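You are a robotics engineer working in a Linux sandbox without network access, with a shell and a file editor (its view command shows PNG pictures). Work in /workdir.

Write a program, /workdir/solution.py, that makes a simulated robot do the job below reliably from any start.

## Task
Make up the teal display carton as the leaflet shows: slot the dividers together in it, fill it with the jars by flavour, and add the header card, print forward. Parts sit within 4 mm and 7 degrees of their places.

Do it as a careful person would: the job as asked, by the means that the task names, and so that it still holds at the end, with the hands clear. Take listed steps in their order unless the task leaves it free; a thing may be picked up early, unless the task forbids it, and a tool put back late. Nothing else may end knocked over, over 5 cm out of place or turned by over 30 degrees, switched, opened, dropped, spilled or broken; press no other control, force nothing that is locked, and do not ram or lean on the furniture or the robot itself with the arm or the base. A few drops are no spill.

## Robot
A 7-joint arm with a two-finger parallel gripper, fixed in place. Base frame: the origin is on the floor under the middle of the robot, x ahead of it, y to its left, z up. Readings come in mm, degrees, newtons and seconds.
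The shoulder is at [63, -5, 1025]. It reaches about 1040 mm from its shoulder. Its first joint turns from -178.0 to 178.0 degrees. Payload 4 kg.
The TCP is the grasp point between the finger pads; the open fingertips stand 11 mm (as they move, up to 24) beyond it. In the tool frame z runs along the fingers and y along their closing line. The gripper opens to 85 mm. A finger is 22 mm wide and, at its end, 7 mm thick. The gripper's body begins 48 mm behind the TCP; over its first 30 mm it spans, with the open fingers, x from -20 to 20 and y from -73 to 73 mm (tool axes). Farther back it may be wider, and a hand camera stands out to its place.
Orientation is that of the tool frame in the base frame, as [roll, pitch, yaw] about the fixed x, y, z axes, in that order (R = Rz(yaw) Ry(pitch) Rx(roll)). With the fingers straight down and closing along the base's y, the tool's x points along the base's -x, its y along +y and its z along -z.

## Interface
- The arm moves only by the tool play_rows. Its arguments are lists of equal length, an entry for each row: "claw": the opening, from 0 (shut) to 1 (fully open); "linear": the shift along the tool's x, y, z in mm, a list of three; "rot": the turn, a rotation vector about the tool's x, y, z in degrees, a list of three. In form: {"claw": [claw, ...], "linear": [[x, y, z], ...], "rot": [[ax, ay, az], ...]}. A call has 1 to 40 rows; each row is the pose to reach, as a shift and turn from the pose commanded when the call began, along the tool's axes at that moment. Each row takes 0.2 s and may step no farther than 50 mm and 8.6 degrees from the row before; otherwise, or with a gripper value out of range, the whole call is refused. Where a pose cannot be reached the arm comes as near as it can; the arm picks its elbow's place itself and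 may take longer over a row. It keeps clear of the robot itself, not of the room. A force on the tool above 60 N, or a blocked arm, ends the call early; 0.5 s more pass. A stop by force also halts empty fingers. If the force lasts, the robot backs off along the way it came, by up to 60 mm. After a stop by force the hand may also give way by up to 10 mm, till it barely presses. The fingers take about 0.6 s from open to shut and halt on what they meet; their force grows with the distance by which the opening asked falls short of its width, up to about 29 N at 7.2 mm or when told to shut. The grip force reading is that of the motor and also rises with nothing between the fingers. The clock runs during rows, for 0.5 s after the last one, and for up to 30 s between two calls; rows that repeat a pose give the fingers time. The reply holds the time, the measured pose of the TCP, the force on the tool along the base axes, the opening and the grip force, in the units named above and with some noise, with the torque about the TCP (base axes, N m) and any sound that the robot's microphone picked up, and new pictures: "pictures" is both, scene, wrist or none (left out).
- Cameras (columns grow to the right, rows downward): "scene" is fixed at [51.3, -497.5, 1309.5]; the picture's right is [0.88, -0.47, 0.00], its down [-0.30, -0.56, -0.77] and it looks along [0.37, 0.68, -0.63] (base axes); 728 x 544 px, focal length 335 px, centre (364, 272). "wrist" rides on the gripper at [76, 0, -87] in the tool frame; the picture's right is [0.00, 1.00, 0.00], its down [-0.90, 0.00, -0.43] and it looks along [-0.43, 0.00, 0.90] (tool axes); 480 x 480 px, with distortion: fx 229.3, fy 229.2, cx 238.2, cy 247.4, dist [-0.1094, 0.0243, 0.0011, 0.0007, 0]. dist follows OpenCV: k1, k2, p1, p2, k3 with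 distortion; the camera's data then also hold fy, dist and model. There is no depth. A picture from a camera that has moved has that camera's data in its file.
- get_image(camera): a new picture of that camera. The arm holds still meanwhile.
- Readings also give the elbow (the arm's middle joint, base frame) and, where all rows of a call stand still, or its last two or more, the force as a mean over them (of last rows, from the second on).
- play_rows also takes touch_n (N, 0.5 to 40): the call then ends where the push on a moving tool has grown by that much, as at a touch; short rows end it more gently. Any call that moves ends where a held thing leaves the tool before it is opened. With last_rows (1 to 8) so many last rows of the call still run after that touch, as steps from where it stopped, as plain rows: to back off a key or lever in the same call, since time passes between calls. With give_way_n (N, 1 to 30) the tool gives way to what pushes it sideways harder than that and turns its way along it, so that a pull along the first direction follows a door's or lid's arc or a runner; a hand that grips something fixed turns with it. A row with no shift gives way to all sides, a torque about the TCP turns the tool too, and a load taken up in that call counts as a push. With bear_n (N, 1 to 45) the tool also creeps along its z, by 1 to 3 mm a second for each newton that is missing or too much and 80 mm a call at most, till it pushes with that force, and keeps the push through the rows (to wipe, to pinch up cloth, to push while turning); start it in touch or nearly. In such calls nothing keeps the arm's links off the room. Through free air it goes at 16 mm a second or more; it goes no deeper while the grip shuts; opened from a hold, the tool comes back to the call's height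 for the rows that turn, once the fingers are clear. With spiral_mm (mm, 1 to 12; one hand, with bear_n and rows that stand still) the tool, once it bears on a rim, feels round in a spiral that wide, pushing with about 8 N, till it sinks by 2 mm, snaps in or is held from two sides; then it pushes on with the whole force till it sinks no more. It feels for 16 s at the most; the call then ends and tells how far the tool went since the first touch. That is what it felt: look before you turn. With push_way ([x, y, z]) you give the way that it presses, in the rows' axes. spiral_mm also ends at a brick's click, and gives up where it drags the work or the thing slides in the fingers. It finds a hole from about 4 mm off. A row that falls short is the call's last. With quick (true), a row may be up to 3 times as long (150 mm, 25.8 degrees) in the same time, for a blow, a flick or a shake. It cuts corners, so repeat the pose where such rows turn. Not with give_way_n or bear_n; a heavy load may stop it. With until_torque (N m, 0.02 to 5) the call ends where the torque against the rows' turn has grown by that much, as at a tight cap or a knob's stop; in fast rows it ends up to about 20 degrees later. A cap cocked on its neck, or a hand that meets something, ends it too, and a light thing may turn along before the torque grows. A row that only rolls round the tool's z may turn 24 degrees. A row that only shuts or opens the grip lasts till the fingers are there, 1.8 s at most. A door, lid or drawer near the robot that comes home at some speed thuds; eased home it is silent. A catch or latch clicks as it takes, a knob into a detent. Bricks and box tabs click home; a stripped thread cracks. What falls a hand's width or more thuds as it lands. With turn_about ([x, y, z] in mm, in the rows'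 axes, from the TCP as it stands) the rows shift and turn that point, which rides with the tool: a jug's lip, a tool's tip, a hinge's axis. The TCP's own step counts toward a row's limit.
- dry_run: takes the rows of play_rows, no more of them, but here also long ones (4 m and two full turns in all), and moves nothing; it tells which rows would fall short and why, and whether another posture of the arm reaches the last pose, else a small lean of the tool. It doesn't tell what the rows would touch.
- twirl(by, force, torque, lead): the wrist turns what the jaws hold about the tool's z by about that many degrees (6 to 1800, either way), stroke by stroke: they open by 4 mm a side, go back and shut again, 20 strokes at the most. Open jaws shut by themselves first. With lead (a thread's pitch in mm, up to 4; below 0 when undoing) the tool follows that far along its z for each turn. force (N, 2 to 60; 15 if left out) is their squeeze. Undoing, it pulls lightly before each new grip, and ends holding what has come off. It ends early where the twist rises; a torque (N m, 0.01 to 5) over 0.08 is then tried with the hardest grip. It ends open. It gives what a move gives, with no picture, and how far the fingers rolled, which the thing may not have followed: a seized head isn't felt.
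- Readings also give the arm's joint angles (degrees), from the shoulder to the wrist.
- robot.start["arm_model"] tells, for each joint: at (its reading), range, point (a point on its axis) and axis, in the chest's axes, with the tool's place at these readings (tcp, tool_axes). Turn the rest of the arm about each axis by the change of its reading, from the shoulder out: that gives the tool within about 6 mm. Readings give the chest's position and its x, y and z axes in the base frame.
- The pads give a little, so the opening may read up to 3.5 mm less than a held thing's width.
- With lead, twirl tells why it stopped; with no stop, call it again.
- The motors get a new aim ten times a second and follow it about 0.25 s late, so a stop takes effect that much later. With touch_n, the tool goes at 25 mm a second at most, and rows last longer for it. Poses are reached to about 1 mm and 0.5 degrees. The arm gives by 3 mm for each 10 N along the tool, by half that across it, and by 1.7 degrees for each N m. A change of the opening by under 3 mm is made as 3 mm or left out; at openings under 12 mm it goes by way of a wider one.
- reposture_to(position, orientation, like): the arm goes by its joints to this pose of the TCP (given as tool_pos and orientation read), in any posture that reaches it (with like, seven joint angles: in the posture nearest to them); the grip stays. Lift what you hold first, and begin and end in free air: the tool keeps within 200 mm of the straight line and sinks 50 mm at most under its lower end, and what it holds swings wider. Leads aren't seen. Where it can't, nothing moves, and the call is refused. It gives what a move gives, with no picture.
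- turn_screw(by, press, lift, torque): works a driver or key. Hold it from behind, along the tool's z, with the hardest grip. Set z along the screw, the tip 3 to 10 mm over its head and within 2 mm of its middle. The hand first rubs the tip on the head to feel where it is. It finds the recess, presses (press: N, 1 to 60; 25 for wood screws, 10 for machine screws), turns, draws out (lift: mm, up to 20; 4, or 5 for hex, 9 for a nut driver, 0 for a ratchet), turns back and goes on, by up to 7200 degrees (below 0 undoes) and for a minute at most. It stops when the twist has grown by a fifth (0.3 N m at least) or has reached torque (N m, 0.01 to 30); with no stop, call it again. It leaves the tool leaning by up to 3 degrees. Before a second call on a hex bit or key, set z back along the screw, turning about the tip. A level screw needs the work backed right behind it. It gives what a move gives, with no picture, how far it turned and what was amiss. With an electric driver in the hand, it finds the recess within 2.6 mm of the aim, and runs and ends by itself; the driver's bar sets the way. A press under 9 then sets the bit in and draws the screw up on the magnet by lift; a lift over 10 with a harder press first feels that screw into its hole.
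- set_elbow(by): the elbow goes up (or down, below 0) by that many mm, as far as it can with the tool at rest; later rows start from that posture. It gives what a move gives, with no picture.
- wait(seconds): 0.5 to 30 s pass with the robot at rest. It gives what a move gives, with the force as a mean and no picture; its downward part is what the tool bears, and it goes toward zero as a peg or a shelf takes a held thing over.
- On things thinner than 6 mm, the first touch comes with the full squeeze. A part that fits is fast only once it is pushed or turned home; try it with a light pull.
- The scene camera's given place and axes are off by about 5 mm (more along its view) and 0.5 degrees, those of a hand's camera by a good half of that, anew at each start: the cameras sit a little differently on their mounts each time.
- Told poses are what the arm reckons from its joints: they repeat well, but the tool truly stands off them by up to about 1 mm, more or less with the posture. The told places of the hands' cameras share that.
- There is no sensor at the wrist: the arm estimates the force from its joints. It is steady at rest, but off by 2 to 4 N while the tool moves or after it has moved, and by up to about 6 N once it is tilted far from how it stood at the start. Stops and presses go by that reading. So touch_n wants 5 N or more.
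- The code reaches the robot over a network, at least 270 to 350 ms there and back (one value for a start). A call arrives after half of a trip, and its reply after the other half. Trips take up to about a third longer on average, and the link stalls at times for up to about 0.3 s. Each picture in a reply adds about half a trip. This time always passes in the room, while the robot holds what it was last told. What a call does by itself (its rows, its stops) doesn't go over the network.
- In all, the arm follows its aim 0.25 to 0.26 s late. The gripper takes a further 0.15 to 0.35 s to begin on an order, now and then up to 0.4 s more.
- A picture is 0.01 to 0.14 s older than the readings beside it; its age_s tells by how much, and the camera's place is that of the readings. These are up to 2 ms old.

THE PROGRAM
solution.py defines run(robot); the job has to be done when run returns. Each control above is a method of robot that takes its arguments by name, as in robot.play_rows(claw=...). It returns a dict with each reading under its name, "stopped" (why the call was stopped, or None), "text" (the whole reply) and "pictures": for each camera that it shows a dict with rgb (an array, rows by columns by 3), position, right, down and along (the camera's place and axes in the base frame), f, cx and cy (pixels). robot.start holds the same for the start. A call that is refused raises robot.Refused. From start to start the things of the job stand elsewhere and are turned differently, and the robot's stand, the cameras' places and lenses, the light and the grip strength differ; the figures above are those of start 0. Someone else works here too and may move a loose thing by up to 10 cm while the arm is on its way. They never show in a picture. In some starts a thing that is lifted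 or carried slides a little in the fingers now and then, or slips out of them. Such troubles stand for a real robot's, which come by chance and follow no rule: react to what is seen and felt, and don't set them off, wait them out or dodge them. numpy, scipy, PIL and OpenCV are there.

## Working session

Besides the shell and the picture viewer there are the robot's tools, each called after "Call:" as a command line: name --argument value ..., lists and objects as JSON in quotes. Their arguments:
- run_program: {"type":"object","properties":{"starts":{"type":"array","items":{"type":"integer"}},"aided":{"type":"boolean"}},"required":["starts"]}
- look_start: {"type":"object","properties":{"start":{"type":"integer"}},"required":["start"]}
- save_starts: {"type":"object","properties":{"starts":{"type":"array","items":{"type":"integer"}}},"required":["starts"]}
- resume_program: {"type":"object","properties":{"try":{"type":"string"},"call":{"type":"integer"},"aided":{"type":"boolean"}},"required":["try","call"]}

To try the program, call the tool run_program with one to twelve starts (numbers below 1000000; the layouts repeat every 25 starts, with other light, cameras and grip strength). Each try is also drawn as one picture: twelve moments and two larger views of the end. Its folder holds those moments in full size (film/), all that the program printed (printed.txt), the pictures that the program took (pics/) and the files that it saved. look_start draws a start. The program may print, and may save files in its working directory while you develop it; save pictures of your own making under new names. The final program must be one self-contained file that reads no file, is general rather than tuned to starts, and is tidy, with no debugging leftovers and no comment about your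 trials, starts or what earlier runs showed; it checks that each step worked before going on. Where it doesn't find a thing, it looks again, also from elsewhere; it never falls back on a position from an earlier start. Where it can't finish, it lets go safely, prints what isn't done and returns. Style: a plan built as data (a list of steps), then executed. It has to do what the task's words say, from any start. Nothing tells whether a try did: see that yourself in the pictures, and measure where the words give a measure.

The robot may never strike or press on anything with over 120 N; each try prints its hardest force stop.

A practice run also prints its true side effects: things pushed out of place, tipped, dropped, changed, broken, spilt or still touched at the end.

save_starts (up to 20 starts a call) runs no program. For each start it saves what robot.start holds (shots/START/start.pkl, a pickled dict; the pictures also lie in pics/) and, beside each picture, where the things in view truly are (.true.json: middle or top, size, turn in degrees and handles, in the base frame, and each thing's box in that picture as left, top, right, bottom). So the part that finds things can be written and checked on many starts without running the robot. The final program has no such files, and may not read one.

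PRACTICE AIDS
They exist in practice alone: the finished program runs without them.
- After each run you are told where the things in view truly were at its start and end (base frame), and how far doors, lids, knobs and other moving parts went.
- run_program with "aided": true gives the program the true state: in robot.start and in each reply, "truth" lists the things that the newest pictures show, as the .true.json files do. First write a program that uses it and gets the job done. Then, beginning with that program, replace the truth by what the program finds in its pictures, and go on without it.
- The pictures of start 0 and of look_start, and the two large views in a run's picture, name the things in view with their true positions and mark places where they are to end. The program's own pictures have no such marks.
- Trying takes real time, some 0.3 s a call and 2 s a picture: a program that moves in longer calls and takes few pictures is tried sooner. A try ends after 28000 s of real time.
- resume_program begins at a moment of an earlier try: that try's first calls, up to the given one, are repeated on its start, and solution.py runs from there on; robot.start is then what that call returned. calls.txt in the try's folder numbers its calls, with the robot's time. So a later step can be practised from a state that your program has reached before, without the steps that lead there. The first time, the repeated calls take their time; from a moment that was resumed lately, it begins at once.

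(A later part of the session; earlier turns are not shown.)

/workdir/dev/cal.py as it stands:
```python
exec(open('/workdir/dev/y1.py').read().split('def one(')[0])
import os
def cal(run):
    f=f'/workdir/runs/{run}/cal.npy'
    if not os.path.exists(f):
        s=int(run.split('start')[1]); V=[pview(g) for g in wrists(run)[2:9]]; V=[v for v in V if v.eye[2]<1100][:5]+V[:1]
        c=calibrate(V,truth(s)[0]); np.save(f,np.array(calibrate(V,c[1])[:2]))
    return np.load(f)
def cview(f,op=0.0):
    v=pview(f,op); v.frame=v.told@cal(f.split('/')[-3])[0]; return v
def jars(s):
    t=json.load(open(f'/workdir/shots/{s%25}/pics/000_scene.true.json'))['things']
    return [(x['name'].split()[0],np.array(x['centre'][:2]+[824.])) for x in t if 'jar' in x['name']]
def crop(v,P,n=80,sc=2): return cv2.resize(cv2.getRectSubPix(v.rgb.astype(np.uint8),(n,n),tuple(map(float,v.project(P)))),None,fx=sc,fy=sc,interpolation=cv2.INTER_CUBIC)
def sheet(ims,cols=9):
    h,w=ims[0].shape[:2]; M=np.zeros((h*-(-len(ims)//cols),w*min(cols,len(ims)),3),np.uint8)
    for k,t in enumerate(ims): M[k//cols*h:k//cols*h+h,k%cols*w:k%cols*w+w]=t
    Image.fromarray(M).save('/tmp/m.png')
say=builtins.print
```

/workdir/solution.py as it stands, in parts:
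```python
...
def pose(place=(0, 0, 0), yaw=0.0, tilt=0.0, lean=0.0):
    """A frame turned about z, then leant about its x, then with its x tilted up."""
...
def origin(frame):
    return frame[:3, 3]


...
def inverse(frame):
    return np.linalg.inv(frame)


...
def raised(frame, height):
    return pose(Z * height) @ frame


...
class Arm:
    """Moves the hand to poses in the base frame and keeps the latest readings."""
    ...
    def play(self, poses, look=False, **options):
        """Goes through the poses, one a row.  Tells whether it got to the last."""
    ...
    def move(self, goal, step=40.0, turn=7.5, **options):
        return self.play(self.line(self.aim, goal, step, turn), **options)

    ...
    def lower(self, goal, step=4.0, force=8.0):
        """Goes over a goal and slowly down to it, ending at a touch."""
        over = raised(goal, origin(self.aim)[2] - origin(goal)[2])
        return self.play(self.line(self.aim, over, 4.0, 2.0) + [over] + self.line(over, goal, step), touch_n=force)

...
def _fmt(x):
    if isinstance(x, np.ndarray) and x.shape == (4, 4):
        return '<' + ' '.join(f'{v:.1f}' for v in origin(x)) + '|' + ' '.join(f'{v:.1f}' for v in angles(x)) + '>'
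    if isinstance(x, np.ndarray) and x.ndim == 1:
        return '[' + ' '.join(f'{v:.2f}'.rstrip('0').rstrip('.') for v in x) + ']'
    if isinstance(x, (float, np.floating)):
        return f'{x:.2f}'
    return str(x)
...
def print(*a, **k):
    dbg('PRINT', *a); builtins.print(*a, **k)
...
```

```bash
cd /workdir && cat src/z_debug.py build.py dev/cl.py dev/ed.py dev/rec.py dev/replay.py
```

```text
import pickle, time, traceback, builtins
np.set_printoptions(suppress=True, precision=2, linewidth=250)
_LOG = [None]
def _fmt(x):
    if isinstance(x, np.ndarray) and x.shape == (4, 4):
        return '<' + ' '.join(f'{v:.1f}' for v in origin(x)) + '|' + ' '.join(f'{v:.1f}' for v in angles(x)) + '>'
    if isinstance(x, np.ndarray) and x.ndim == 1:
        return '[' + ' '.join(f'{v:.2f}'.rstrip('0').rstrip('.') for v in x) + ']'
    if isinstance(x, (float, np.floating)):
        return f'{x:.2f}'
    return str(x)
def dbg(*a):
    if _LOG[0]: builtins.print(*map(_fmt, a), file=_LOG[0])
def print(*a, **k):
    dbg('PRINT', *a); builtins.print(*a, **k)
class Recorder:
    def __init__(s, robot):
        s._r = robot; s.start = robot.start; s.Refused = robot.Refused; s.n = 0; s.seen = {}; s.last = robot.start; s.drops = 0; s.rng = np.random.default_rng(int(time.time() * 1000) + int(robot.start['tool_pos'][0] * 1000) % 9973)
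        s.replay = type(robot).__name__ == 'Replay'
        if not s.replay:
            _LOG[0] = open('log.txt', 'w', buffering=1)
            s.f = open('replies.pkl', 'wb'); s.save('start', {}, robot.start)
        s.truth(robot.start)
    def save(s, name, kw, r):
        if s.replay: return
        r = dict(r)
        r['pictures'] = {c: dict(p, rgb=cv2.imencode('.png', np.asarray(p['rgb']))[1]) for c, p in (r.get('pictures') or {}).items()}
        pickle.dump((name, kw, r), s.f); s.f.flush()
    def truth(s, r):
        t = r.get('truth') or []
        if isinstance(t, dict): t = t.get('things', [])
        for x in t:
            key = (x['name'], tuple(x.get('centre', ())), x.get('yaw'), x.get('tilt'))
            if key not in s.seen and any(w in x['name'] for w in ('jar', 'strip', 'header', 'carton')):
                s.seen[key] = 1; dbg('      TRUE', *key)
    def inject(s, kw):
        n = len(kw['claw']); op = s.last['opening']
        p = DROP['jar'] if 45 < op < 53 else DROP['card'] if 1 < op < 5 else 0
        if kw['claw'][0] == 0 and 'touch_n' not in kw and n > 10 and s.drops < DROP['most'] and s.rng.random() < p:
            k = int(s.rng.integers(*DROP['rows'](n))); m = min(n, k + 7); s.drops += 1
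            dbg('INJECT', k, n)
            r = dict(s._r.play_rows(claw=[0] * k + [(op + 14) / 85] * (m - k), linear=kw['linear'][:m], rot=kw['rot'][:m], pictures='wrist'))
            r['stopped'] = 'the held thing left the tool'
            return r
        return s._r.play_rows(**kw)
    def __getattr__(s, name):
        f = getattr(s._r, name)
        def call(**kw):
            r = s.inject(kw) if name == 'play_rows' and not s.replay else f(**kw)
            s.last = r if 'opening' in r else s.last; s.n += 1; s.save(name, kw, r)
            if 'tool_pos' in r:
                dbg(f'  #{s.n}', name[:5], len(kw.get('claw', ())), 'T' * ('touch_n' in kw) + 'P' * bool(r.get('pictures')), f"t{r['time']:.0f}", np.array(r['tool_pos']), 'F', np.array(r['wrist_force']), 'op', r['opening'],
                    'q', np.round(r['joint angles']), (r['stopped'] or '')[:70], r.get('sound') or '')
            else:
                dbg(f'  #{s.n}', name, 'P')
            s.truth(r)
            return r
        return call
import glob,sys,re
final='final' in sys.argv
src=''.join(open(f).read() for f in sorted(glob.glob('/workdir/src/[a-y]_*.py')))
if final: src=''.join(l for l in src.splitlines(True) if not l.rstrip().endswith('#dbg'))
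else:
    src+=open('/workdir/src/z_debug.py').read()
    src+="DROP = dict(jar=0, card=0, most=6, rows=lambda n: (3, n - 4))\n"+''.join(f'DROP.update({a})\n' for a in sys.argv[1:])
compile(src,'solution.py','exec')
open('/workdir/solution.py','w').write(src.rstrip()+'\n'); print(len(src.splitlines()),'lines')
import sys,re
# condensed log: cl.py run pattern nlines [kinds]
L=open(f'/workdir/runs/{sys.argv[1]}/log.txt').read().splitlines(); kinds=sys.argv[4].split(',') if len(sys.argv)>4 else ['brown','white','header','carton']
i=next(k for k,l in enumerate(L) if re.search(sys.argv[2],l)); out=[]
for l in L[i:]:
    s=l.strip()
    if s.startswith('TRUE'):
        k=[k for k in kinds if k in s]
        if k and out:
            v=[round(float(x)) for x in re.findall(r'-?\d[\d.]*',s)]
            if v[2] not in (771,769,821) or v[4:]>[3]: out[-1]+=f' |{k[0][0]} '+' '.join(map(str,v))
    elif s.startswith('#'):
        m=re.match(r'(#\d+) (\w+) (\d+) (\w*) ?t\d+ \[(.*?)\] F \[(.*?)\] op ([\d.]+) q \[.*?\] ?(.*)',s)
        if m: out.append(f"{m[1]} {m[3]}{m[4]} "+' '.join(f'{float(x):.0f}' for x in m[5].split())+' F '+' '.join(f'{float(x):.0f}' for x in m[6].split())+f' o{float(m[7]):.1f} '+m[8].replace('stopped in row ','stop')[:22].split(': the force')[0])
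    elif not s.startswith(('miss','fit_carton','note_jars','sight_carton')): out.append(s[:110].replace('PRINT Could not ','!'))
print('\n'.join(out[:int(sys.argv[3])]))
def sub(f,a,b,n=1):
    import glob
    f=glob.glob(f'/workdir/src/{f}_*.py')[0]
    s=open(f).read(); assert s.count(a)>=1,(f,a)
    if n==1: assert s.count(a)==1,(f,a,s.count(a))
    open(f,'w').write(s.replace(a,b))
def between(f,a,b,new):
    import glob
    f=glob.glob(f'/workdir/src/{f}_*.py')[0]
    s=open(f).read(); i=s.index(a); j=s.index(b,i+1) if b else len(s)
    open(f,'w').write(s[:i]+new+s[j:])
import pickle,cv2,numpy as np,sys,glob
def load(run):
    d=glob.glob(f'/workdir/runs/{run}*')[0] if not glob.glob(f'/workdir/runs/{run}') else f'/workdir/runs/{run}'
    f=open(d+'/replies.pkl','rb'); out=[]
    while True:
        try: out.append(pickle.load(f))
        except Exception: break
    return out
def dec(r):
    r=dict(r); r['pictures']={c:dict(p,rgb=cv2.imdecode(p['rgb'],1)) for c,p in r['pictures'].items()}; return r
if __name__=='__main__':
    # rec.py run cols scale n[@x0,y0,x1,y1] ...
    R=load(sys.argv[1]); cols=int(sys.argv[2]); sc=float(sys.argv[3]); T=[]
    for a in sys.argv[4:]:
        if ':' in a: r,a=a.split(':'); R=load(r)
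        n,*c=a.split('@'); im=list(dec(R[int(n)][2])['pictures'].values())[0]['rgb'][:,:,::-1]
        if c: x0,y0,x1,y1=map(int,c[0].split(',')); im=im[y0:y1,x0:x1]
        im=cv2.resize(im,None,fx=sc,fy=sc,interpolation=cv2.INTER_CUBIC if sc>1 else cv2.INTER_AREA); cv2.putText(im,n,(3,14),0,0.5,(255,0,255),1); T.append(im)
    h=max(t.shape[0] for t in T); w=max(t.shape[1] for t in T); M=np.zeros((h*-(-len(T)//cols),w*cols,3),np.uint8)
    for k,t in enumerate(T): M[k//cols*h:k//cols*h+t.shape[0],k%cols*w:k%cols*w+t.shape[1]]=t
    cv2.imwrite('/workdir/dev/m.png',M)
from lib import *
import lib, rec
class Done(BaseException): pass
class Replay:
    class Refused(Exception): pass
    def __init__(s,run,stop=10**9):
        s.R=rec.load(run); s.start=rec.dec(s.R[0][2]); s.n=0; s.stop=stop
    def __getattr__(s,name):
        def call(**kw):
            if s.n>=s.stop or s.n+1>=len(s.R): raise Done
            s.n+=1
            if s.R[s.n][0]!=name: print('DIVERGED at',s.n,name,s.R[s.n][0]); raise Done
            return rec.dec(s.R[s.n][2])
        return call
def upto(run,n,own=True,log=False):
    """the Packer of the run's own program, just before call n+1"""
    d=(glob.glob(f'/workdir/runs/{run}') or glob.glob(f'/workdir/runs/{run}*'))[0]
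    import types
    m=types.ModuleType('sol'); sys.modules['sol']=m
    exec(compile(open(d+'/solution.py' if own else '/workdir/solution.py').read(),'sol','exec'),m.__dict__)
    box=[]; old=m.Packer.__init__
    def init(s,r): box.append(s); old(s,r)
    m.Packer.__init__=init
    if log: m._LOG[0]=sys.stdout
    try: m.run(Replay(run,n))
    except Done: pass
    return box[0]
def overlay(view,solids,box=None,sc=3,pts=()):
    x0,y0,x1,y1=box or (0,0,view.rgb.shape[1],view.rgb.shape[0])
    im=cv2.resize(view.rgb[y0:y1,x0:x1,::-1].astype(np.uint8),None,fx=sc,fy=sc,interpolation=cv2.INTER_CUBIC)
    def dot(P,c):
        for p in (view.project(P)-(x0,y0)+0.5)*sc-0.5:
            if 0<=p[0]<im.shape[1]-1 and 0<=p[1]<im.shape[0]-1: im[int(round(p[1])),int(round(p[0]))]=c
    for s in solids:
        w,d,h=s.size
        P=np.vstack([heading(np.arange(0,360,2.))*w/2+Z*z for z in (0,h)]) if s.rounding else box_points((-w/2,-d/2,0),(w/2,d/2,h),0.7)
        dot(apply(s.frame,P),(255,0,255))
    for P in pts: dot(P,(0,255,255))
    return im
def save(*ims,cols=9):
    h=max(t.shape[0] for t in ims); w=max(t.shape[1] for t in ims); cols=min(cols,len(ims)); M=np.zeros((h*-(-len(ims)//cols),w*cols,3),np.uint8)
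    for k,t in enumerate(ims): M[k//cols*h:k//cols*h+t.shape[0],k%cols*w:k%cols*w+t.shape[1]]=t
    cv2.imwrite('/workdir/dev/m.png',M)
```

```bash
cd /workdir && python3 dev/cl.py 037_start318 "grasp brown" 55
```

```text
grasp brown card 2.90
#18 5 745 48 824 F 0 0 0 o2.9  |b 744 46 804 -148 0
#19 23P 650 -261 872 F 2 2 0 o2.9  |b 648 -263 852 -147 0
HELD brown <650.1 -261.1 850.6|-147.1 0.2 0.1>
#20 25T 647 -257 839 F -0 0 1 o2.9 stop25 |b 645 -259 819 -147 0
squared -0.30
#21 4P 647 -257 849 F 1 -1 -1 o2.9  |c 634 -241 767 -147 0 |b 645 -259 828 -147 0
fit_card 0.07 -0.04 [28] [30]
#22 40T 654 -271 837 F 0 -1 -1 o2.9  |c 635 -241 767 -147 0 |b 651 -273 817 -140 4
#23 40T 659 -266 837 F 0 0 0 o2.9  |c 639 -238 767 -147 0 |b 656 -269 817 -140 4
#24 9TP 656 -256 838 F -0 0 -0 o2.9  |c 639 -237 767 -147 0 |b 653 -258 818 -147 4
fed -0.30
along 0.83
#25 40T 657 -255 837 F -1 -0 -0 o2.9  |c 640 -237 767 -147 0 |b 650 -259 795 -147 18
#26 40T 657 -255 837 F -0 -0 -1 o2.9  |b 651 -259 795 -147 18
#27 40T 657 -255 836 F -0 -1 -1 o2.9  |b 651 -259 793 -148 17
#28 40T 656 -255 835 F 1 -1 0 o3.1  |b 651 -259 793 -147 17
#29 21T 656 -256 835 F 0 2 7 o2.9  |b 651 -260 793 -147 17
fed 7.30
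slot_in short brown 45.60
#30 4P 655 -257 845 F -0 1 0 o2.9  |c 638 -238 767 -147 0 |b 650 -260 803 -147 17
wedged 1.00 0.70 3.06
#31 2 655 -257 862 F 1 0 0 o2.9  |b 650 -260 820 -147 17
!slot in the back brown divider: the brown card did not go in
#32 22P 745 48 843 F -1 1 3 o2.9  |b 741 45 801 -148 14
!slot in the back brown divider: the hand did not get where it should
#33 21P 507 -109 1088 F -0 2 -2 o2.9  |b 522 -124 1051 142 20
note_carton <640.6 -236.9 738.7|-146.9 -0.0 0.0> 0.80
#34 21P 746 47 842 F 0 -2 5 o3.1  |b 743 45 797 -148 11
HELD brown <746.5 47.4 820.3|-148.6 -0.3 -0.0>
#35 25T 747 43 823 F -2 1 1 o3.1 stop17 |b 744 42 778 -148 9
squared 15.60
#36 3P 747 43 833 F 1 -0 0 o3.1  |b 744 42 788 -148 9
fit_card -0.04 0.15 [29] [36]
#37 22P 656 -258 888 F -0 -0 0 o3.1  |b 653 -259 844 -147 8
HELD brown <656.0 -257.7 851.5|-146.7 0.5 0.1>
#38 25T 653 -256 851 F -0 -0 6 o3.1  |c 641 -237 767 -147 0 |b 649 -257 806 -147 9
squared -3.60
#39 4P 652 -256 860 F 1 -0 -2 o2.9  |b 649 -257 815 -147 9
fit_card -0.38 0.02 [34] [34]
#40 40T 662 -265 849 F 1 -1 -0 o2.9  |b 657 -268 805 -140 12
#41 40T 668 -263 849 F 0 -2 -2 o2.9  |c 644 -236 767 -147 0 |b 663 -267 805 -140 12
#42 9TP 666 -251 850 F 1 -2 0 o2.9  |c 646 -234 767 -147 0 |b 660 -254 806 -147 12
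fed -0.10
along -1.98
#43 40T 666 -252 849 F 0 0 -1 o2.9  |c 647 -234 767 -147 0 |b 661 -255 804 -147 11
#44 40T 666 -252 848 F -0 -0 -1 o2.9  |b 661 -255 804 -146 11
#45 40T 666 -253 847 F 0 0 -0 o2.9  |c 648 -235 767 -147 0 |b 662 -256 803 -146 11
#46 40T 666 -253 847 F 0 1 -0 o2.9  |b 662 -255 802 -146 10
#47 21T 664 -253 846 F 2 1 5 o2.9  |c 647 -235 767 -147 0 |b 661 -255 801 -147 9
fed 4.60
slot_in short brown 44.90
#48 4P 664 -253 857 F 1 -1 -1 o2.9  |c 647 -236 777 -147 2 |b 661 -256 813 -147 9
wedged 0.57 0.94 9.77
#49 4T 665 -253 846 F 3 -0 4 o2.9  |c 648 -236 767 -147 0 |b 661 -256 801 -147 12
```

```bash
cd /workdir && python3 dev/cl.py 037_start202 "right white" 40; cat runs/037_start202/printed.txt | head -20
```

```text
===== slot in the right white divider
#92 17P 722 -68 892 F 2 1 1 o14.8 
sight_block <773.9 -83.5 740.2|-156.2 -0.0 0.0> moved <1.6 -0.6 0.0|0.1 -0.0 0.0> [0.94 0.85] [-0.11 -0.69] [-
#93 18P 789 -121 833 F 0 -1 1 o14.8 
sight_block <773.6 -83.7 740.2|-156.2 -0.0 0.0> moved <0.3 0.1 0.0|0.0 -0.0 0.0> [0.67 0.88] [-0.03 -1.31] [-0
#94 13T 789 -122 792 F -0 2 2 o14.8 
#95 2 789 -122 792 F 0 2 2 o2.9 
grasp white card 2.90
#96 5 789 -122 826 F 0 2 2 o2.9  |w 790 -121 804 -156 0
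#97 22P 551 -251 873 F 0 -0 0 o2.9  |w 553 -252 852 140 0
HELD white <552.3 -251.8 851.8|140.3 0.0 0.0>
#98 26T 540 -252 840 F -0 1 4 o2.9 stop26 |w 541 -254 819 140 0
squared -0.21
#99 4P 539 -252 850 F 0 0 0 o2.9  |w 541 -253 829 140 0
fit_card 0.48 0.22 [20] [32]
#100 21TP 556 -254 839 F 0 2 2 o2.9  |c 576 -233 767 -130 0 |w 556 -254 811 140 4
fed 1.70
along -0.75
#101 9T 553 -252 831 F 1 3 4 o2.9  |c 577 -235 767 -130 0 |w 555 -254 803 141 0
fed 3.60
slot_in short white 40.60
#102 4P 553 -252 846 F 1 2 2 o2.9  |c 576 -234 767 -130 0 |w 555 -254 817 141 0
wedged 0.97 0.70 6.91
#103 2 553 -252 863 F 1 2 3 o2.9  |w 555 -253 834 141 0
!slot in the right white divider: the white card did not go in
!slot in the right white divider: the place for the white card is out of reach
#104 15P 440 -110 1090 F 2 1 2 o2.9  |w 451 -120 1066 139 28
note_carton <576.6 -234.4 740.2|-129.2 -0.0 0.0> 0.74
!slot in the right white divider: the place for the white card is out of reach
#105 8P 401 -205 1090 F 1 2 1 o2.9  |w 416 -208 1066 169 28
note_carton <576.7 -234.9 740.2|-129.2 -0.0 0.0> 0.72
!slot in the right white divider: the place for the white card is out of reach
#106 7P 427 -155 1090 F 1 0 2 o2.9  |w 440 -162 1066 153 28
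note_carton <576.6 -234.8 740.2|-129.0 -0.0 0.0> 0.71
!slot in the right white divider: the place for the white card is out of reach
#107 5P 433 -136 1090 F 1 1 1 o2.9  |w 446 -145 1066 147 28
note_carton <576.8 -235.0 740.2|-129.1 -0.0 0.0> 0.73
!slot in the right white divider: the place for the white card is out of reach
#108 7P 395 -213 1090 F -0 0 -2 o2.9  |w 411 -215 1066 172 28
note_carton <576.5 -234.7 740.2|-129.1 -0.0 0.0> 0.72
Could not slot in the back brown divider: the brown card has slipped out of the fingers
Could not slot in the right white divider: the white card did not go in
Could not slot in the right white divider: the place for the white card is out of reach
Could not slot in the right white divider: the place for the white card is out of reach
Could not slot in the right white divider: the place for the white card is out of reach
Could not slot in the right white divider: the place for the white card is out of reach
Could not slot in the right white divider: the place for the white card is out of reach
Could not slot in the right white divider: the place for the white card is out of reach
Could not slot in the right white divider: the place for the white card is out of reach
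Could not slot in the right white divider: the place for the white card is out of reach
Not done: slot in the right white divider; put the orange jar in the back row; put the lemon jar in the back row; put the guava jar in the back row; put the orange jar in the middle row; put the lemon jar in the middle row; put the guava jar in the middle row; put the orange jar in the front row; put the lemon jar in the front row; put the guava jar in the front row; check the jars; bring the header's slot within reach; add the header card, print forward; put the carton back; check the display
```

```bash
cd /workdir && for d in runs/0{2[0-9],3[0-9]}_start*; do if [ -f $d/printed.txt ] && ! grep -q INJECT $d/log.txt 2>/dev/null; then echo "$(basename $d) $(grep -c 'card has slipped' $d/printed.txt) $(grep -c 'jar has slipped' $d/printed.txt) $(grep -v aside $d/printed.txt | grep -c 'card did not go') $(grep -c 'cannot be picked' $d/printed.txt) $(tail -1 $d/printed.txt | cut -c1-8)"; fi; done | awk '{n++; if ($2+$3+$4+$5>0 || $6!="The") print} END{print n}' | column -c 200
```

```text
bash: column: command not found
```

View /workdir/start0/pics/000_scene.png

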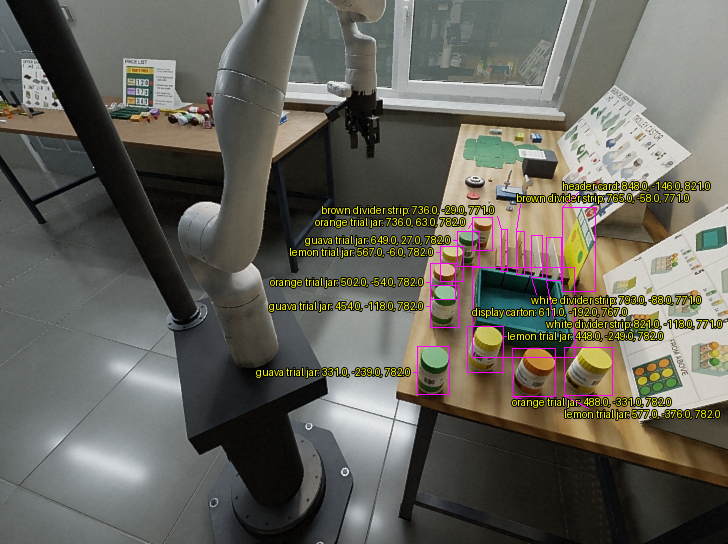

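```bash
cd /workdir && for d in runs/0{2[0-9],3[0-9]}_start*; do if [ -f $d/printed.txt ] && ! grep -q INJECT $d/log.txt 2>/dev/null; then echo "$(basename $d | sed 's/_start/:/') $(grep -c 'card has slipped' $d/printed.txt) $(grep -c 'jar has slipped' $d/printed.txt) $(grep -v aside $d/printed.txt | grep -c 'card did not go') $(grep -c 'cannot be picked' $d/printed.txt) $(tail -1 $d/printed.txt | cut -c1-3)"; fi; done | awk '{n++; if ($2+$3+$4+$5>0 || $6!="The") printf "%s | ", $0} END{print n}'
```

```text
020:107 0 0 0 0  | 020:110 0 0 0 0 <ru | 020:121 0 0 0 0  | 020:124 0 0 0 0  | 021:110 0 0 0 0  | 021:121 0 0 0 0  | 022:110 0 0 0 0  | 022:121 0 0 0 0  | 023:107 0 0 0 0  | 023:110 0 0 0 0  | 023:121 0 0 0 0  | 023:124 0 0 0 0  | 024:107 0 0 0 0  | 024:110 0 0 0 0  | 024:121 0 0 0 0  | 024:124 0 0 0 0  | 025:0 0 0 2 0 Cou | 025:110 0 0 1 0 Cou | 025:124 0 0 2 0 Cou | 026:0 0 0 0 0  | 026:108 0 0 0 0  | 026:121 0 0 0 0  | 026:124 0 0 0 0  | 027:201 0 0 1 0 The | 027:202 0 1 2 0 The | 027:207 0 5 0 0 The | 028:308 0 0 3 0 The | 028:312 0 0 1 0 The | 028:317 0 0 1 0 The | 028:318 0 1 3 0 The | 029:308 0 0 1 0 The | 030:121 0 0 0 0  | 030:124 0 0 0 0  | 030:308 0 0 0 0  | 030:318 0 0 0 0  | 031:121 0 0 0 0  | 031:308 0 0 0 0  | 031:317 0 0 0 0  | 031:318 0 0 0 0  | 032:401 0 0 0 0 Not | 032:403 0 0 1 0 The | 032:404 0 5 1 6 Not | 033:401 0 0 0 0 Not | 033:404 0 2 0 0 Not | 033:513 0 0 1 0 The | 033:516 0 0 0 0 Not | 033:524 0 0 1 0 The | 036:404 1 0 5 3 Not | 036:516 0 0 1 0 The | 036:614 1 2 0 0 The | 036:620 0 2 1 0 The | 036:627 0 0 1 0 The | 036:628 0 1 0 0 The | 036:630 0 0 1 0 The | 037:111 0 1 0 0 The | 037:18 0 0 2 0 Not | 037:20 0 1 0 0 The | 037:202 1 0 1 0 Not | 037:207 0 1 0 0 The | 037:318 0 0 2 0 Not | 037:404 1 0 1 1 The | 037:5 1 0 1 6 Not | 037:614 1 0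 0 1 The | 037:620 1 0 1 0 The | 101
```

```bash
cd /workdir && for r in 037_start202 037_start404 037_start614 037_start620 036_start404 036_start614; do echo == $r; python3 dev/cl.py $r "grasp brown" 2000 | grep -B5 -A2 -m1 "card has slipped" | cut -c1-130; done; cat runs/032_start404/printed.txt | cut -c1-130 | head -12
```

```text
== 037_start202
#29 40T 587 -249 838 F 0 0 -0 o2.9  |c 567 -234 767 -130 0 |b 587 -249 815 -130 2
#30 40T 588 -250 837 F 0 -1 0 o2.9  |b 588 -250 815 -130 1
#31 21T 586 -251 832 F 1 1 1 o2.9  |b 587 -251 809 -130 0
fed 0.50
#32 12T 587 -252 818 F 1 0 4 o0.0 stop7
!slot in the back brown divider: the brown card has slipped out of the fingers
#33 9 586 -252 1070 F -1 0 0 o0.0 
#34 0 421 -172 1090 F 1 0 3 o0.0 
== 037_start404
along -0.28
#55 40T 649 -148 837 F 1 1 1 o2.9  |c 626 -171 767 137 0 |b 649 -148 816 137 3
#56 40T 650 -148 837 F 0 0 2 o2.9  |b 649 -148 816 137 2
#57 40T 649 -148 836 F 0 0 2 o2.9  |b 649 -148 815 136 2
#58 40T 650 -148 836 F 0 1 2 o0.0 stop35: the held thing
!slot in the front brown divider: the brown card has slipped out of the fingers
#59 7 649 -148 1070 F 1 2 0 o0.0 
#60 0 447 -97 1090 F 1 1 1 o0.0 
== 037_start614
fed 11.10
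slot_in short header 13.70
#81 3 744 33 914 F -1 0 -1 o2.8  |h 739 32 839 -150 1
!set the header aside to make room for the hand: the header card did not go in
#82 8P 744 33 944 F -1 -0 1 o0.0 stop4: the held thing 
!set the header aside to make room for the hand: the header card has slipped out of the fingers
#83 5 743 33 1069 F 1 1 2 o0.0 
#84 0 459 19 1090 F 0 0 -1 o0.0 
== 037_start620
#84 15T 821 -47 884 F -1 0 3 o14.7 
#85 2 821 -47 884 F -1 0 3 o2.9 
grasp header card 2.90
#86 6 823 -51 916 F -2 0 -1 o2.9  |h 825 -49 822 -155 0
#87 17P 823 -51 993 F 0 -1 2 o0.0 stop4: the held thing 
!set the header aside to make room for the hand: the header card has slipped out of the fingers
#88 4 795 -47 1070 F -2 0 1 o0.0 
#89 0 459 -25 1090 F 1 -1 1 o0.0 
== 036_start404
grasp brown card 2.90
#18 5 733 21 826 F -1 -1 1 o2.9  |b 732 22 804 -129 0
#19 24P 598 -173 880 F 0 1 2 o0.0 stop21: the held thing |b 580 -192 795 137 90
!slot in the back brown divider: the brown card has slipped out of the fingers
#20 7 597 -173 1070 F 1 -0 1 o0.0 
#21 0 440 -122 1090 F 2 -0 1 o0.0 
== 036_start614
grasp brown card 2.80
#18 5 750 36 824 F -0 -1 -2 o0.0 stop5: the held thing 
!slot in the back brown divider: the brown card has slipped out of the fingers
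#19 10 750 36 842 F -1 -1 0 o0.0 stop1: the held thing 
#20 0 459 21 1090 F -1 -1 -1 o0.0 
Could not slot in the back brown divider: the brown card did not go in
Could not put the lemon jar in the back row: the lemon jar is not where it was
Could not put the lemon jar in the middle row: the lemon jar has slipped out of the fingers
Could not put the guava jar in the middle row: the guava jar has slipped out of the fingers
Could not put the lemon jar in the front row: the guava jar has slipped out of the fingers
Could not put the guava jar in the front row: the guava jar has slipped out of the fingers
Could not put the guava jar in the front row: the guava jar has slipped out of the fingers
Could not put the guava jar in the front row: no guava jar is within reach
Could not put the guava jar in the front row: no guava jar is within reach
Could not add the header card, print forward: the header card is not in its place
Could not add the header card, print forward: the header card has fallen where it cannot be picked up
Could not add the header card, print forward: the header card has fallen where it cannot be picked up
```

```bash
cd /workdir && cat > dev/exp_tail.py <<'EOF'

def run(robot):
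    if "arm_model" not in robot.start:
        builtins.print("no model"); return
    arm = Arm(robot); arm.claw = 0.0
    def state(tag):
        t = arm.reply.get('truth') or []
        if isinstance(t, dict): t = t.get('things', [])
        c = [x for x in t if 'brown' in x['name'] and np.linalg.norm(np.array(x['centre']) - origin(arm.hand)) < 90]
        builtins.print(tag, _fmt(arm.hand), 'F', _fmt(np.array(arm.reply['wrist_force'])), 'T', _fmt(np.array(arm.reply['ft_torque'])), 'op', arm.opening, [(x['centre'], x['yaw'], x.get('tilt')) for x in c], (arm.reply['stopped'] or '')[:60])
    carton = pose((640.6, -236.9, 740), -146.9)
    held = inverse(arm.hand) @ pose(origin(arm.hand) - Z * 46, -147)
    arm.move(raised(arm.aim, 50), step=10, look=True); state('up')
    place = carton @ pose((36, -36, 54), 45)
    hand = place @ inverse(held)
    arm.move(raised(hand, 72), look=True); state('over')
    arm.lower(raised(hand, 0), force=6); state('touch')
    for k in range(26):
        arm.play([raised(arm.aim, -2.5)], look=True); state(k)
        if arm.push > 42 or arm.opening < 1: break
    arm.move(raised(arm.aim, 20), step=10, look=True); state('up')
EOF
cat > dev/exp.sh <<'EOF'
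cd /workdir && python3 build.py >/dev/null && cat dev/exp_tail.py >> solution.py
EOF
sh dev/exp.sh; sed -n 28,34p runs/037_start318/calls.txt | cut -c1-150
```

```text
28 137.6 s play_rows
29 142.6 s play_rows
30 144.3 s play_rows
31 145.8 s play_rows
32 151.0 s play_rows
33 156.4 s play_rows
34 162.3 s play_rows
```

Call:
resume_program --try "037_start318" --call 31 --aided true

```text
start 318: the program ran to its end; ended at 199 s after 31 calls; force stops 0; side effects: dm long0 is still touched; picture: runs/038_start318/film.png
truly, at the start (base frame, mm): display carton middle [634.0, -240.0, 767.0], turned -147.0 degrees; brown divider strip middle [743.0, 46.0, 771.0], turned -149.0 degrees; white divider strip middle [786.0, -24.0, 771.0], turned -149.0 degrees; brown divider strip middle [765.0, 11.0, 771.0], turned -149.0 degrees; white divider strip middle [807.0, -59.0, 771.0], turned -149.0 degrees; header card middle [828.0, -92.0, 821.0], turned -149.0 degrees; orange trial jar middle [721.0, 159.0, 782.0], turned -55.0 degrees; orange trial jar middle [512.0, -63.0, 782.0], turned -56.0 degrees; orange trial jar middle [461.0, -291.0, 782.0], turned 153.0 degrees; lemon trial jar middle [565.0, -1.0, 782.0], turned -62.0 degrees; lemon trial jar middle [357.0, -261.0, 782.0], turned -43.0 degrees; lemon trial jar middle [492.0, -380.0, 782.0], turned -39.0 degrees; guava trial jar middle [639.0, 46.0, 782.0], turned 28.0 degrees; guava trial jar middle [448.0, -119.0, 782.0], turned 9.0 degrees; guava trial jar middle [414.0, -219.0, 782.0], turned -49.0 degrees; slotted block middle [787.0, -26.0, 751.0], turned -149.0 degrees
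truly, at the end (base frame, mm): display carton middle [639.0, -229.0, 767.0], turned -148.0 degrees; brown divider strip middle [591.0, -226.0, 819.0], turned -102.0 degrees; brown divider strip middle [765.0, 11.0, 771.0], turned -148.0 degrees; white divider strip middle [808.0, -59.0, 771.0], turned -148.0 degrees; header card middle [828.0, -91.0, 821.0], turned -149.0 degrees; orange trial jar middle [721.0, 159.0, 782.0], turned -55.0 degrees; orange trial jar middle [512.0, -63.0, 782.0], turned -56.0 degrees; orange trial jar middle [461.0, -291.0, 782.0], turned 153.0 degrees; lemon trial jar middle [565.0, -1.0, 782.0], turned -62.0 degrees; lemon trial jar middle [357.0, -261.0, 782.0], turned -43.0 degrees; lemon trial jar middle [492.0, -380.0, 782.0], turned -39.0 degrees; guava trial jar middle [639.0, 46.0, 782.0], turned 28.0 degrees; guava trial jar middle [448.0, -119.0, 782.0], turned 9.0 degrees; guava trial jar middle [414.0, -219.0, 782.0], turned -49.0 degrees; slotted block middle [788.0, -27.0, 751.0], turned -148.0 degrees; drink mix display leaflet middle [895.0, -341.0, 873.0], turned -128.0 degrees
0> F [-0.7 -2.2 4.7] T [0.18 0.12 0.2] op 2.9 [([589.0, -229.0, 827.0], -101.0, 6)] 
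7 <590.9 -228.0 865.8|78.4 0.6 0.0> F [-0.7 -0.9 4.3] T [0.02 -0.05 0.1] op 2.9 [([589.0, -229.0, 825.0], -102.0, 4)] 
8 <591.2 -227.6 863.0|78.4 0.6 0.0> F [0 -0.6 4] T [-0.05 0.04 0.09] op 2.9 [([590.0, -228.0, 822.0], -102.0, 2)] 
9 <591.1 -227.4 860.7|78.4 0.6 0.0> F [-0.5 -1.2 3.6] T [0.23 -0.01 0.07] op 2.9 [([590.0, -227.0, 820.0], -102.0, 1)] 
10 <591.3 -227.3 859.3|78.4 0.5 0.0> F [0.1 -0.8 4.5] T [0.18 -0.08 0.14] op 2.9 [([590.0, -227.0, 818.0], -102.0, 0)] 
11 <591.7 -227.2 858.8|78.4 0.4 -0.1> F [-0.5 -0.5 8.7] T [0.15 -0.04 0.12] op 2.9 [([590.0, -227.0, 818.0], -102.0, 1)] 
12 <591.9 -227.1 858.6|78.4 0.4 -0.2> F [-0.4 0 11.5] T [0.13 -0.02 0.11] op 2.9 [([591.0, -226.0, 818.0], -102.0, 1)] 
13 <592.5 -227.1 858.6|78.4 0.3 -0.3> F [-0.7 0.1 14.3] T [0.14 -0.01 0.11] op 3.1 [([591.0, -226.0, 818.0], -102.0, 2)] 
14 <593.0 -227.1 858.4|78.4 0.3 -0.5> F [-0.9 0.7 18.5] T [0.11 0.01 0.1] op 3.1 [([591.0, -226.0, 818.0], -102.0, 2)] 
15 <593.7 -227.0 858.2|78.4 0.1 -0.7> F [-0.9 1.1 21.3] T [0.1 0.08 0.12] op 3.1 [([592.0, -227.0, 818.0], -102.0, 3)] 
16 <594.5 -227.3 858.0|78.4 0.0 -0.8> F [-0.6 1.3 23.4] T [0.05 0.12 0.05] op 3.1 [([592.0, -227.0, 817.0], -102.0, 3)] 
17 <595.4 -227.4 857.7|78.4 -0.2 -1.0> F [-0.3 0.8 27.6] T [-0.02 0.19 0.05] op 3.6 [([593.0, -227.0, 817.0], -102.0, 4)] 
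18 <594.7 -227.4 855.8|78.4 -0.2 -0.8> F [-1.9 1.5 27.3] T [-0.08 0.21 0.12] op 3.6 [([593.0, -227.0, 817.0], -102.0, 3)] 
19 <594.1 -227.2 853.7|78.4 -0.2 -0.7> F [-1.8 1.1 28.6] T [0.06 0.38 0.1] op 3.1 [([593.0, -227.0, 817.0], -102.0, 2)] 
20 <593.9 -227.0 850.0|78.4 -0.2 -0.7> F [-2 1.1 28.1] T [0.01 0.4 0.21] op 3.1 [([593.0, -227.0, 817.0], -102.0, 1)] 
21 <594.5 -227.5 848.0|78.3 -0.2 -0.7> F [-2.3 0.8 28] T [-0.05 0.45 0.19] op 3.1 [([593.0, -227.0, 817.0], -102.0, 1)] 
22 <594.2 -227.3 845.4|78.3 -0.2 -0.7> F [-1.8 0.5 28.2] T [0.05 0.45 0.22] op 2.9 [([594.0, -227.0, 818.0], -102.0, 0)] 
23 <594.4 -227.2 842.7|78.3 -0.2 -0.9> F [-1.1 1.2 28.5] T [-0.05 0.36 0.29] op 2.9 [([594.0, -227.0, 818.0], -102.0, 0)] 
24 <594.5 -227.3 840.5|78.3 -0.2 -1.0> F [-0.7 1 28.2] T [-0.18 0.41 0.1] op 2.9 [([594.0, -227.0, 818.0], -102.0, 0)] 
25 <594.9 -227.5 839.3|78.3 -0.2 -1.0> F [-1.3 1.1 29.7] T [-0.15 0.44 0.11] op 2.9 [([594.0, -227.0, 817.0], -102.0, 0)] 
up <592.0 -226.5 840.3|78.5 -0.1 -0.2> F [2.2 1.3 3.1] T [-0.28 0.18 0.05] op 2.9 [([591.0, -226.0, 819.0], -102.0, 0)]
```

```bash
cd /workdir && python3 dev/cl.py 037_start318 "wedged 0.57" 14; grep -h "slot_in short header" runs/03[3-7]_start*/log.txt | awk '{printf "%s ", $4}'; echo; grep -h "^squared" runs/03[3-7]_start*/log.txt | awk '$2>2.5||$2<-2.5{printf "%s ", $2}'; echo; grep -h -B3 "^wedged" runs/0[23]*_start*/log.txt | grep ^wedged | awk '$3>$2' | tr '\n' ';'; cat dev/sets.py | head -60
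```

```text
wedged 0.57 0.94 9.77
#49 4T 665 -253 846 F 3 -0 4 o2.9  |c 648 -236 767 -147 0 |b 661 -256 801 -147 12
#50 2 664 -252 845 F 1 -1 -0 o14.8  |c 647 -236 767 -147 0 |b 659 -257 794 -147 18
#51 5 663 -254 893 F 2 -1 -1 o14.8 
#52 2 663 -253 892 F 1 -0 -1 o0.0 
#53 5 703 -226 874 F -0 0 0 o0.0 
#54 18T 704 -226 831 F 1 0 0 o0.0 stop18 |b 659 -258 794 -147 18
#55 7 614 -286 877 F 0 1 -2 o0.0  |b 658 -258 794 -147 18
#56 18T 614 -286 864 F 1 1 2 o0.0 stop9 |b 658 -257 794 -147 18
#57 7 703 -226 875 F -0 1 -2 o0.0  |c 647 -237 767 -147 0 |b 657 -257 794 -147 18
#58 18T 704 -226 830 F -0 2 -0 o0.0 stop18 |b 657 -258 794 -147 18
#59 2 703 -226 831 F -1 1 0 o14.8  |c 650 -242 767 -147 0 |b 660 -264 794 -147 18
#60 11P 703 -226 920 F 0 0 -1 o14.8  |b 659 -264 794 -147 18
fit_card 0.00 0.00 [0] [22]
-0.50 0.00 -0.30 0.20 0.00 0.20 -0.10 3.30 0.20 0.00 0.20 -0.10 0.20 0.00 0.70 16.10 0.40 0.10 0.00 1.00 -0.20 0.30 0.10 0.40 0.80 0.00 0.00 0.30 0.10 0.10 0.30 0.40 0.90 0.20 0.10 1.00 1.00 0.30 -0.20 0.20 0.00 0.20 -0.10 12.50 0.60 1.00 -0.10 0.10 13.70 0.10 0.00 0.40 0.00 0.40 
4.27 3.19 6.45 3.71 4.09 -2.60 4.60 3.60 6.55 19.50 -9.90 13.80 -9.00 -9.30 -10.51 -9.21 -10.11 -10.01 -3.51 6.29 18.35 11.20 15.60 -3.60 5.80 17.70 -10.20 -10.60 -9.70 -10.40 -10.30 -10.10 -10.60 -10.60 -10.00 -9.60 5.02 17.30 -4.60 6.70 6.18 
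wedged 0.30 0.71 14.32;wedged 0.35 0.85 16.29;wedged 0.21 0.91 14.14;wedged 0.49 0.76 13.22;wedged 0.38 0.87 16.41;wedged 0.31 0.85 15.19;wedged 0.86 0.91 0.64;wedged 0.42 0.82 15.44;wedged 0.95 0.99 -0.68;wedged 0.98 0.99 0.55;wedged 0.98 1.00 0.65;wedged 0.57 0.94 9.77;exec(open('/workdir/dev/cal.py').read())
import pickle
def mk(cls,d):
    o=cls.__new__(cls); o.__dict__.update(d); return o
def mv(d):
    v=mk(View,d); v.rgb=cv2.imdecode(d['rgb'],1).astype(np.float32); return v
def cases(f,name): return [c for c in pickle.load(open(f,'rb')) if c[0]==name]
SETS=sorted(glob.glob('/workdir/dev/sets/*.pkl'))
def traced(view,frames_edges,box=None,sc=3,reach=2):
    x0,y0,x1,y1=box or (0,0,480,330)
    im=cv2.resize(view.rgb[y0:y1,x0:x1].astype(np.uint8),None,fx=sc,fy=sc,interpolation=cv2.INTER_CUBIC)
    for fr,E in frames_edges:
        for p in view.project(apply(fr,E[:,:3])): cv2.circle(im,tuple(np.int32(np.round((p-(x0,y0)+0.5)*sc-0.5))),1,(255,0,0),-1)
        T=Trace(view,fr,E,reach)
        for p in view.project(apply(fr,T.points))[abs(T.misses(fr))<0.9]: cv2.circle(im,tuple(np.int32(np.round((p-(x0,y0)+0.5)*sc-0.5))),1,(0,0,255),-1)
    return im
```

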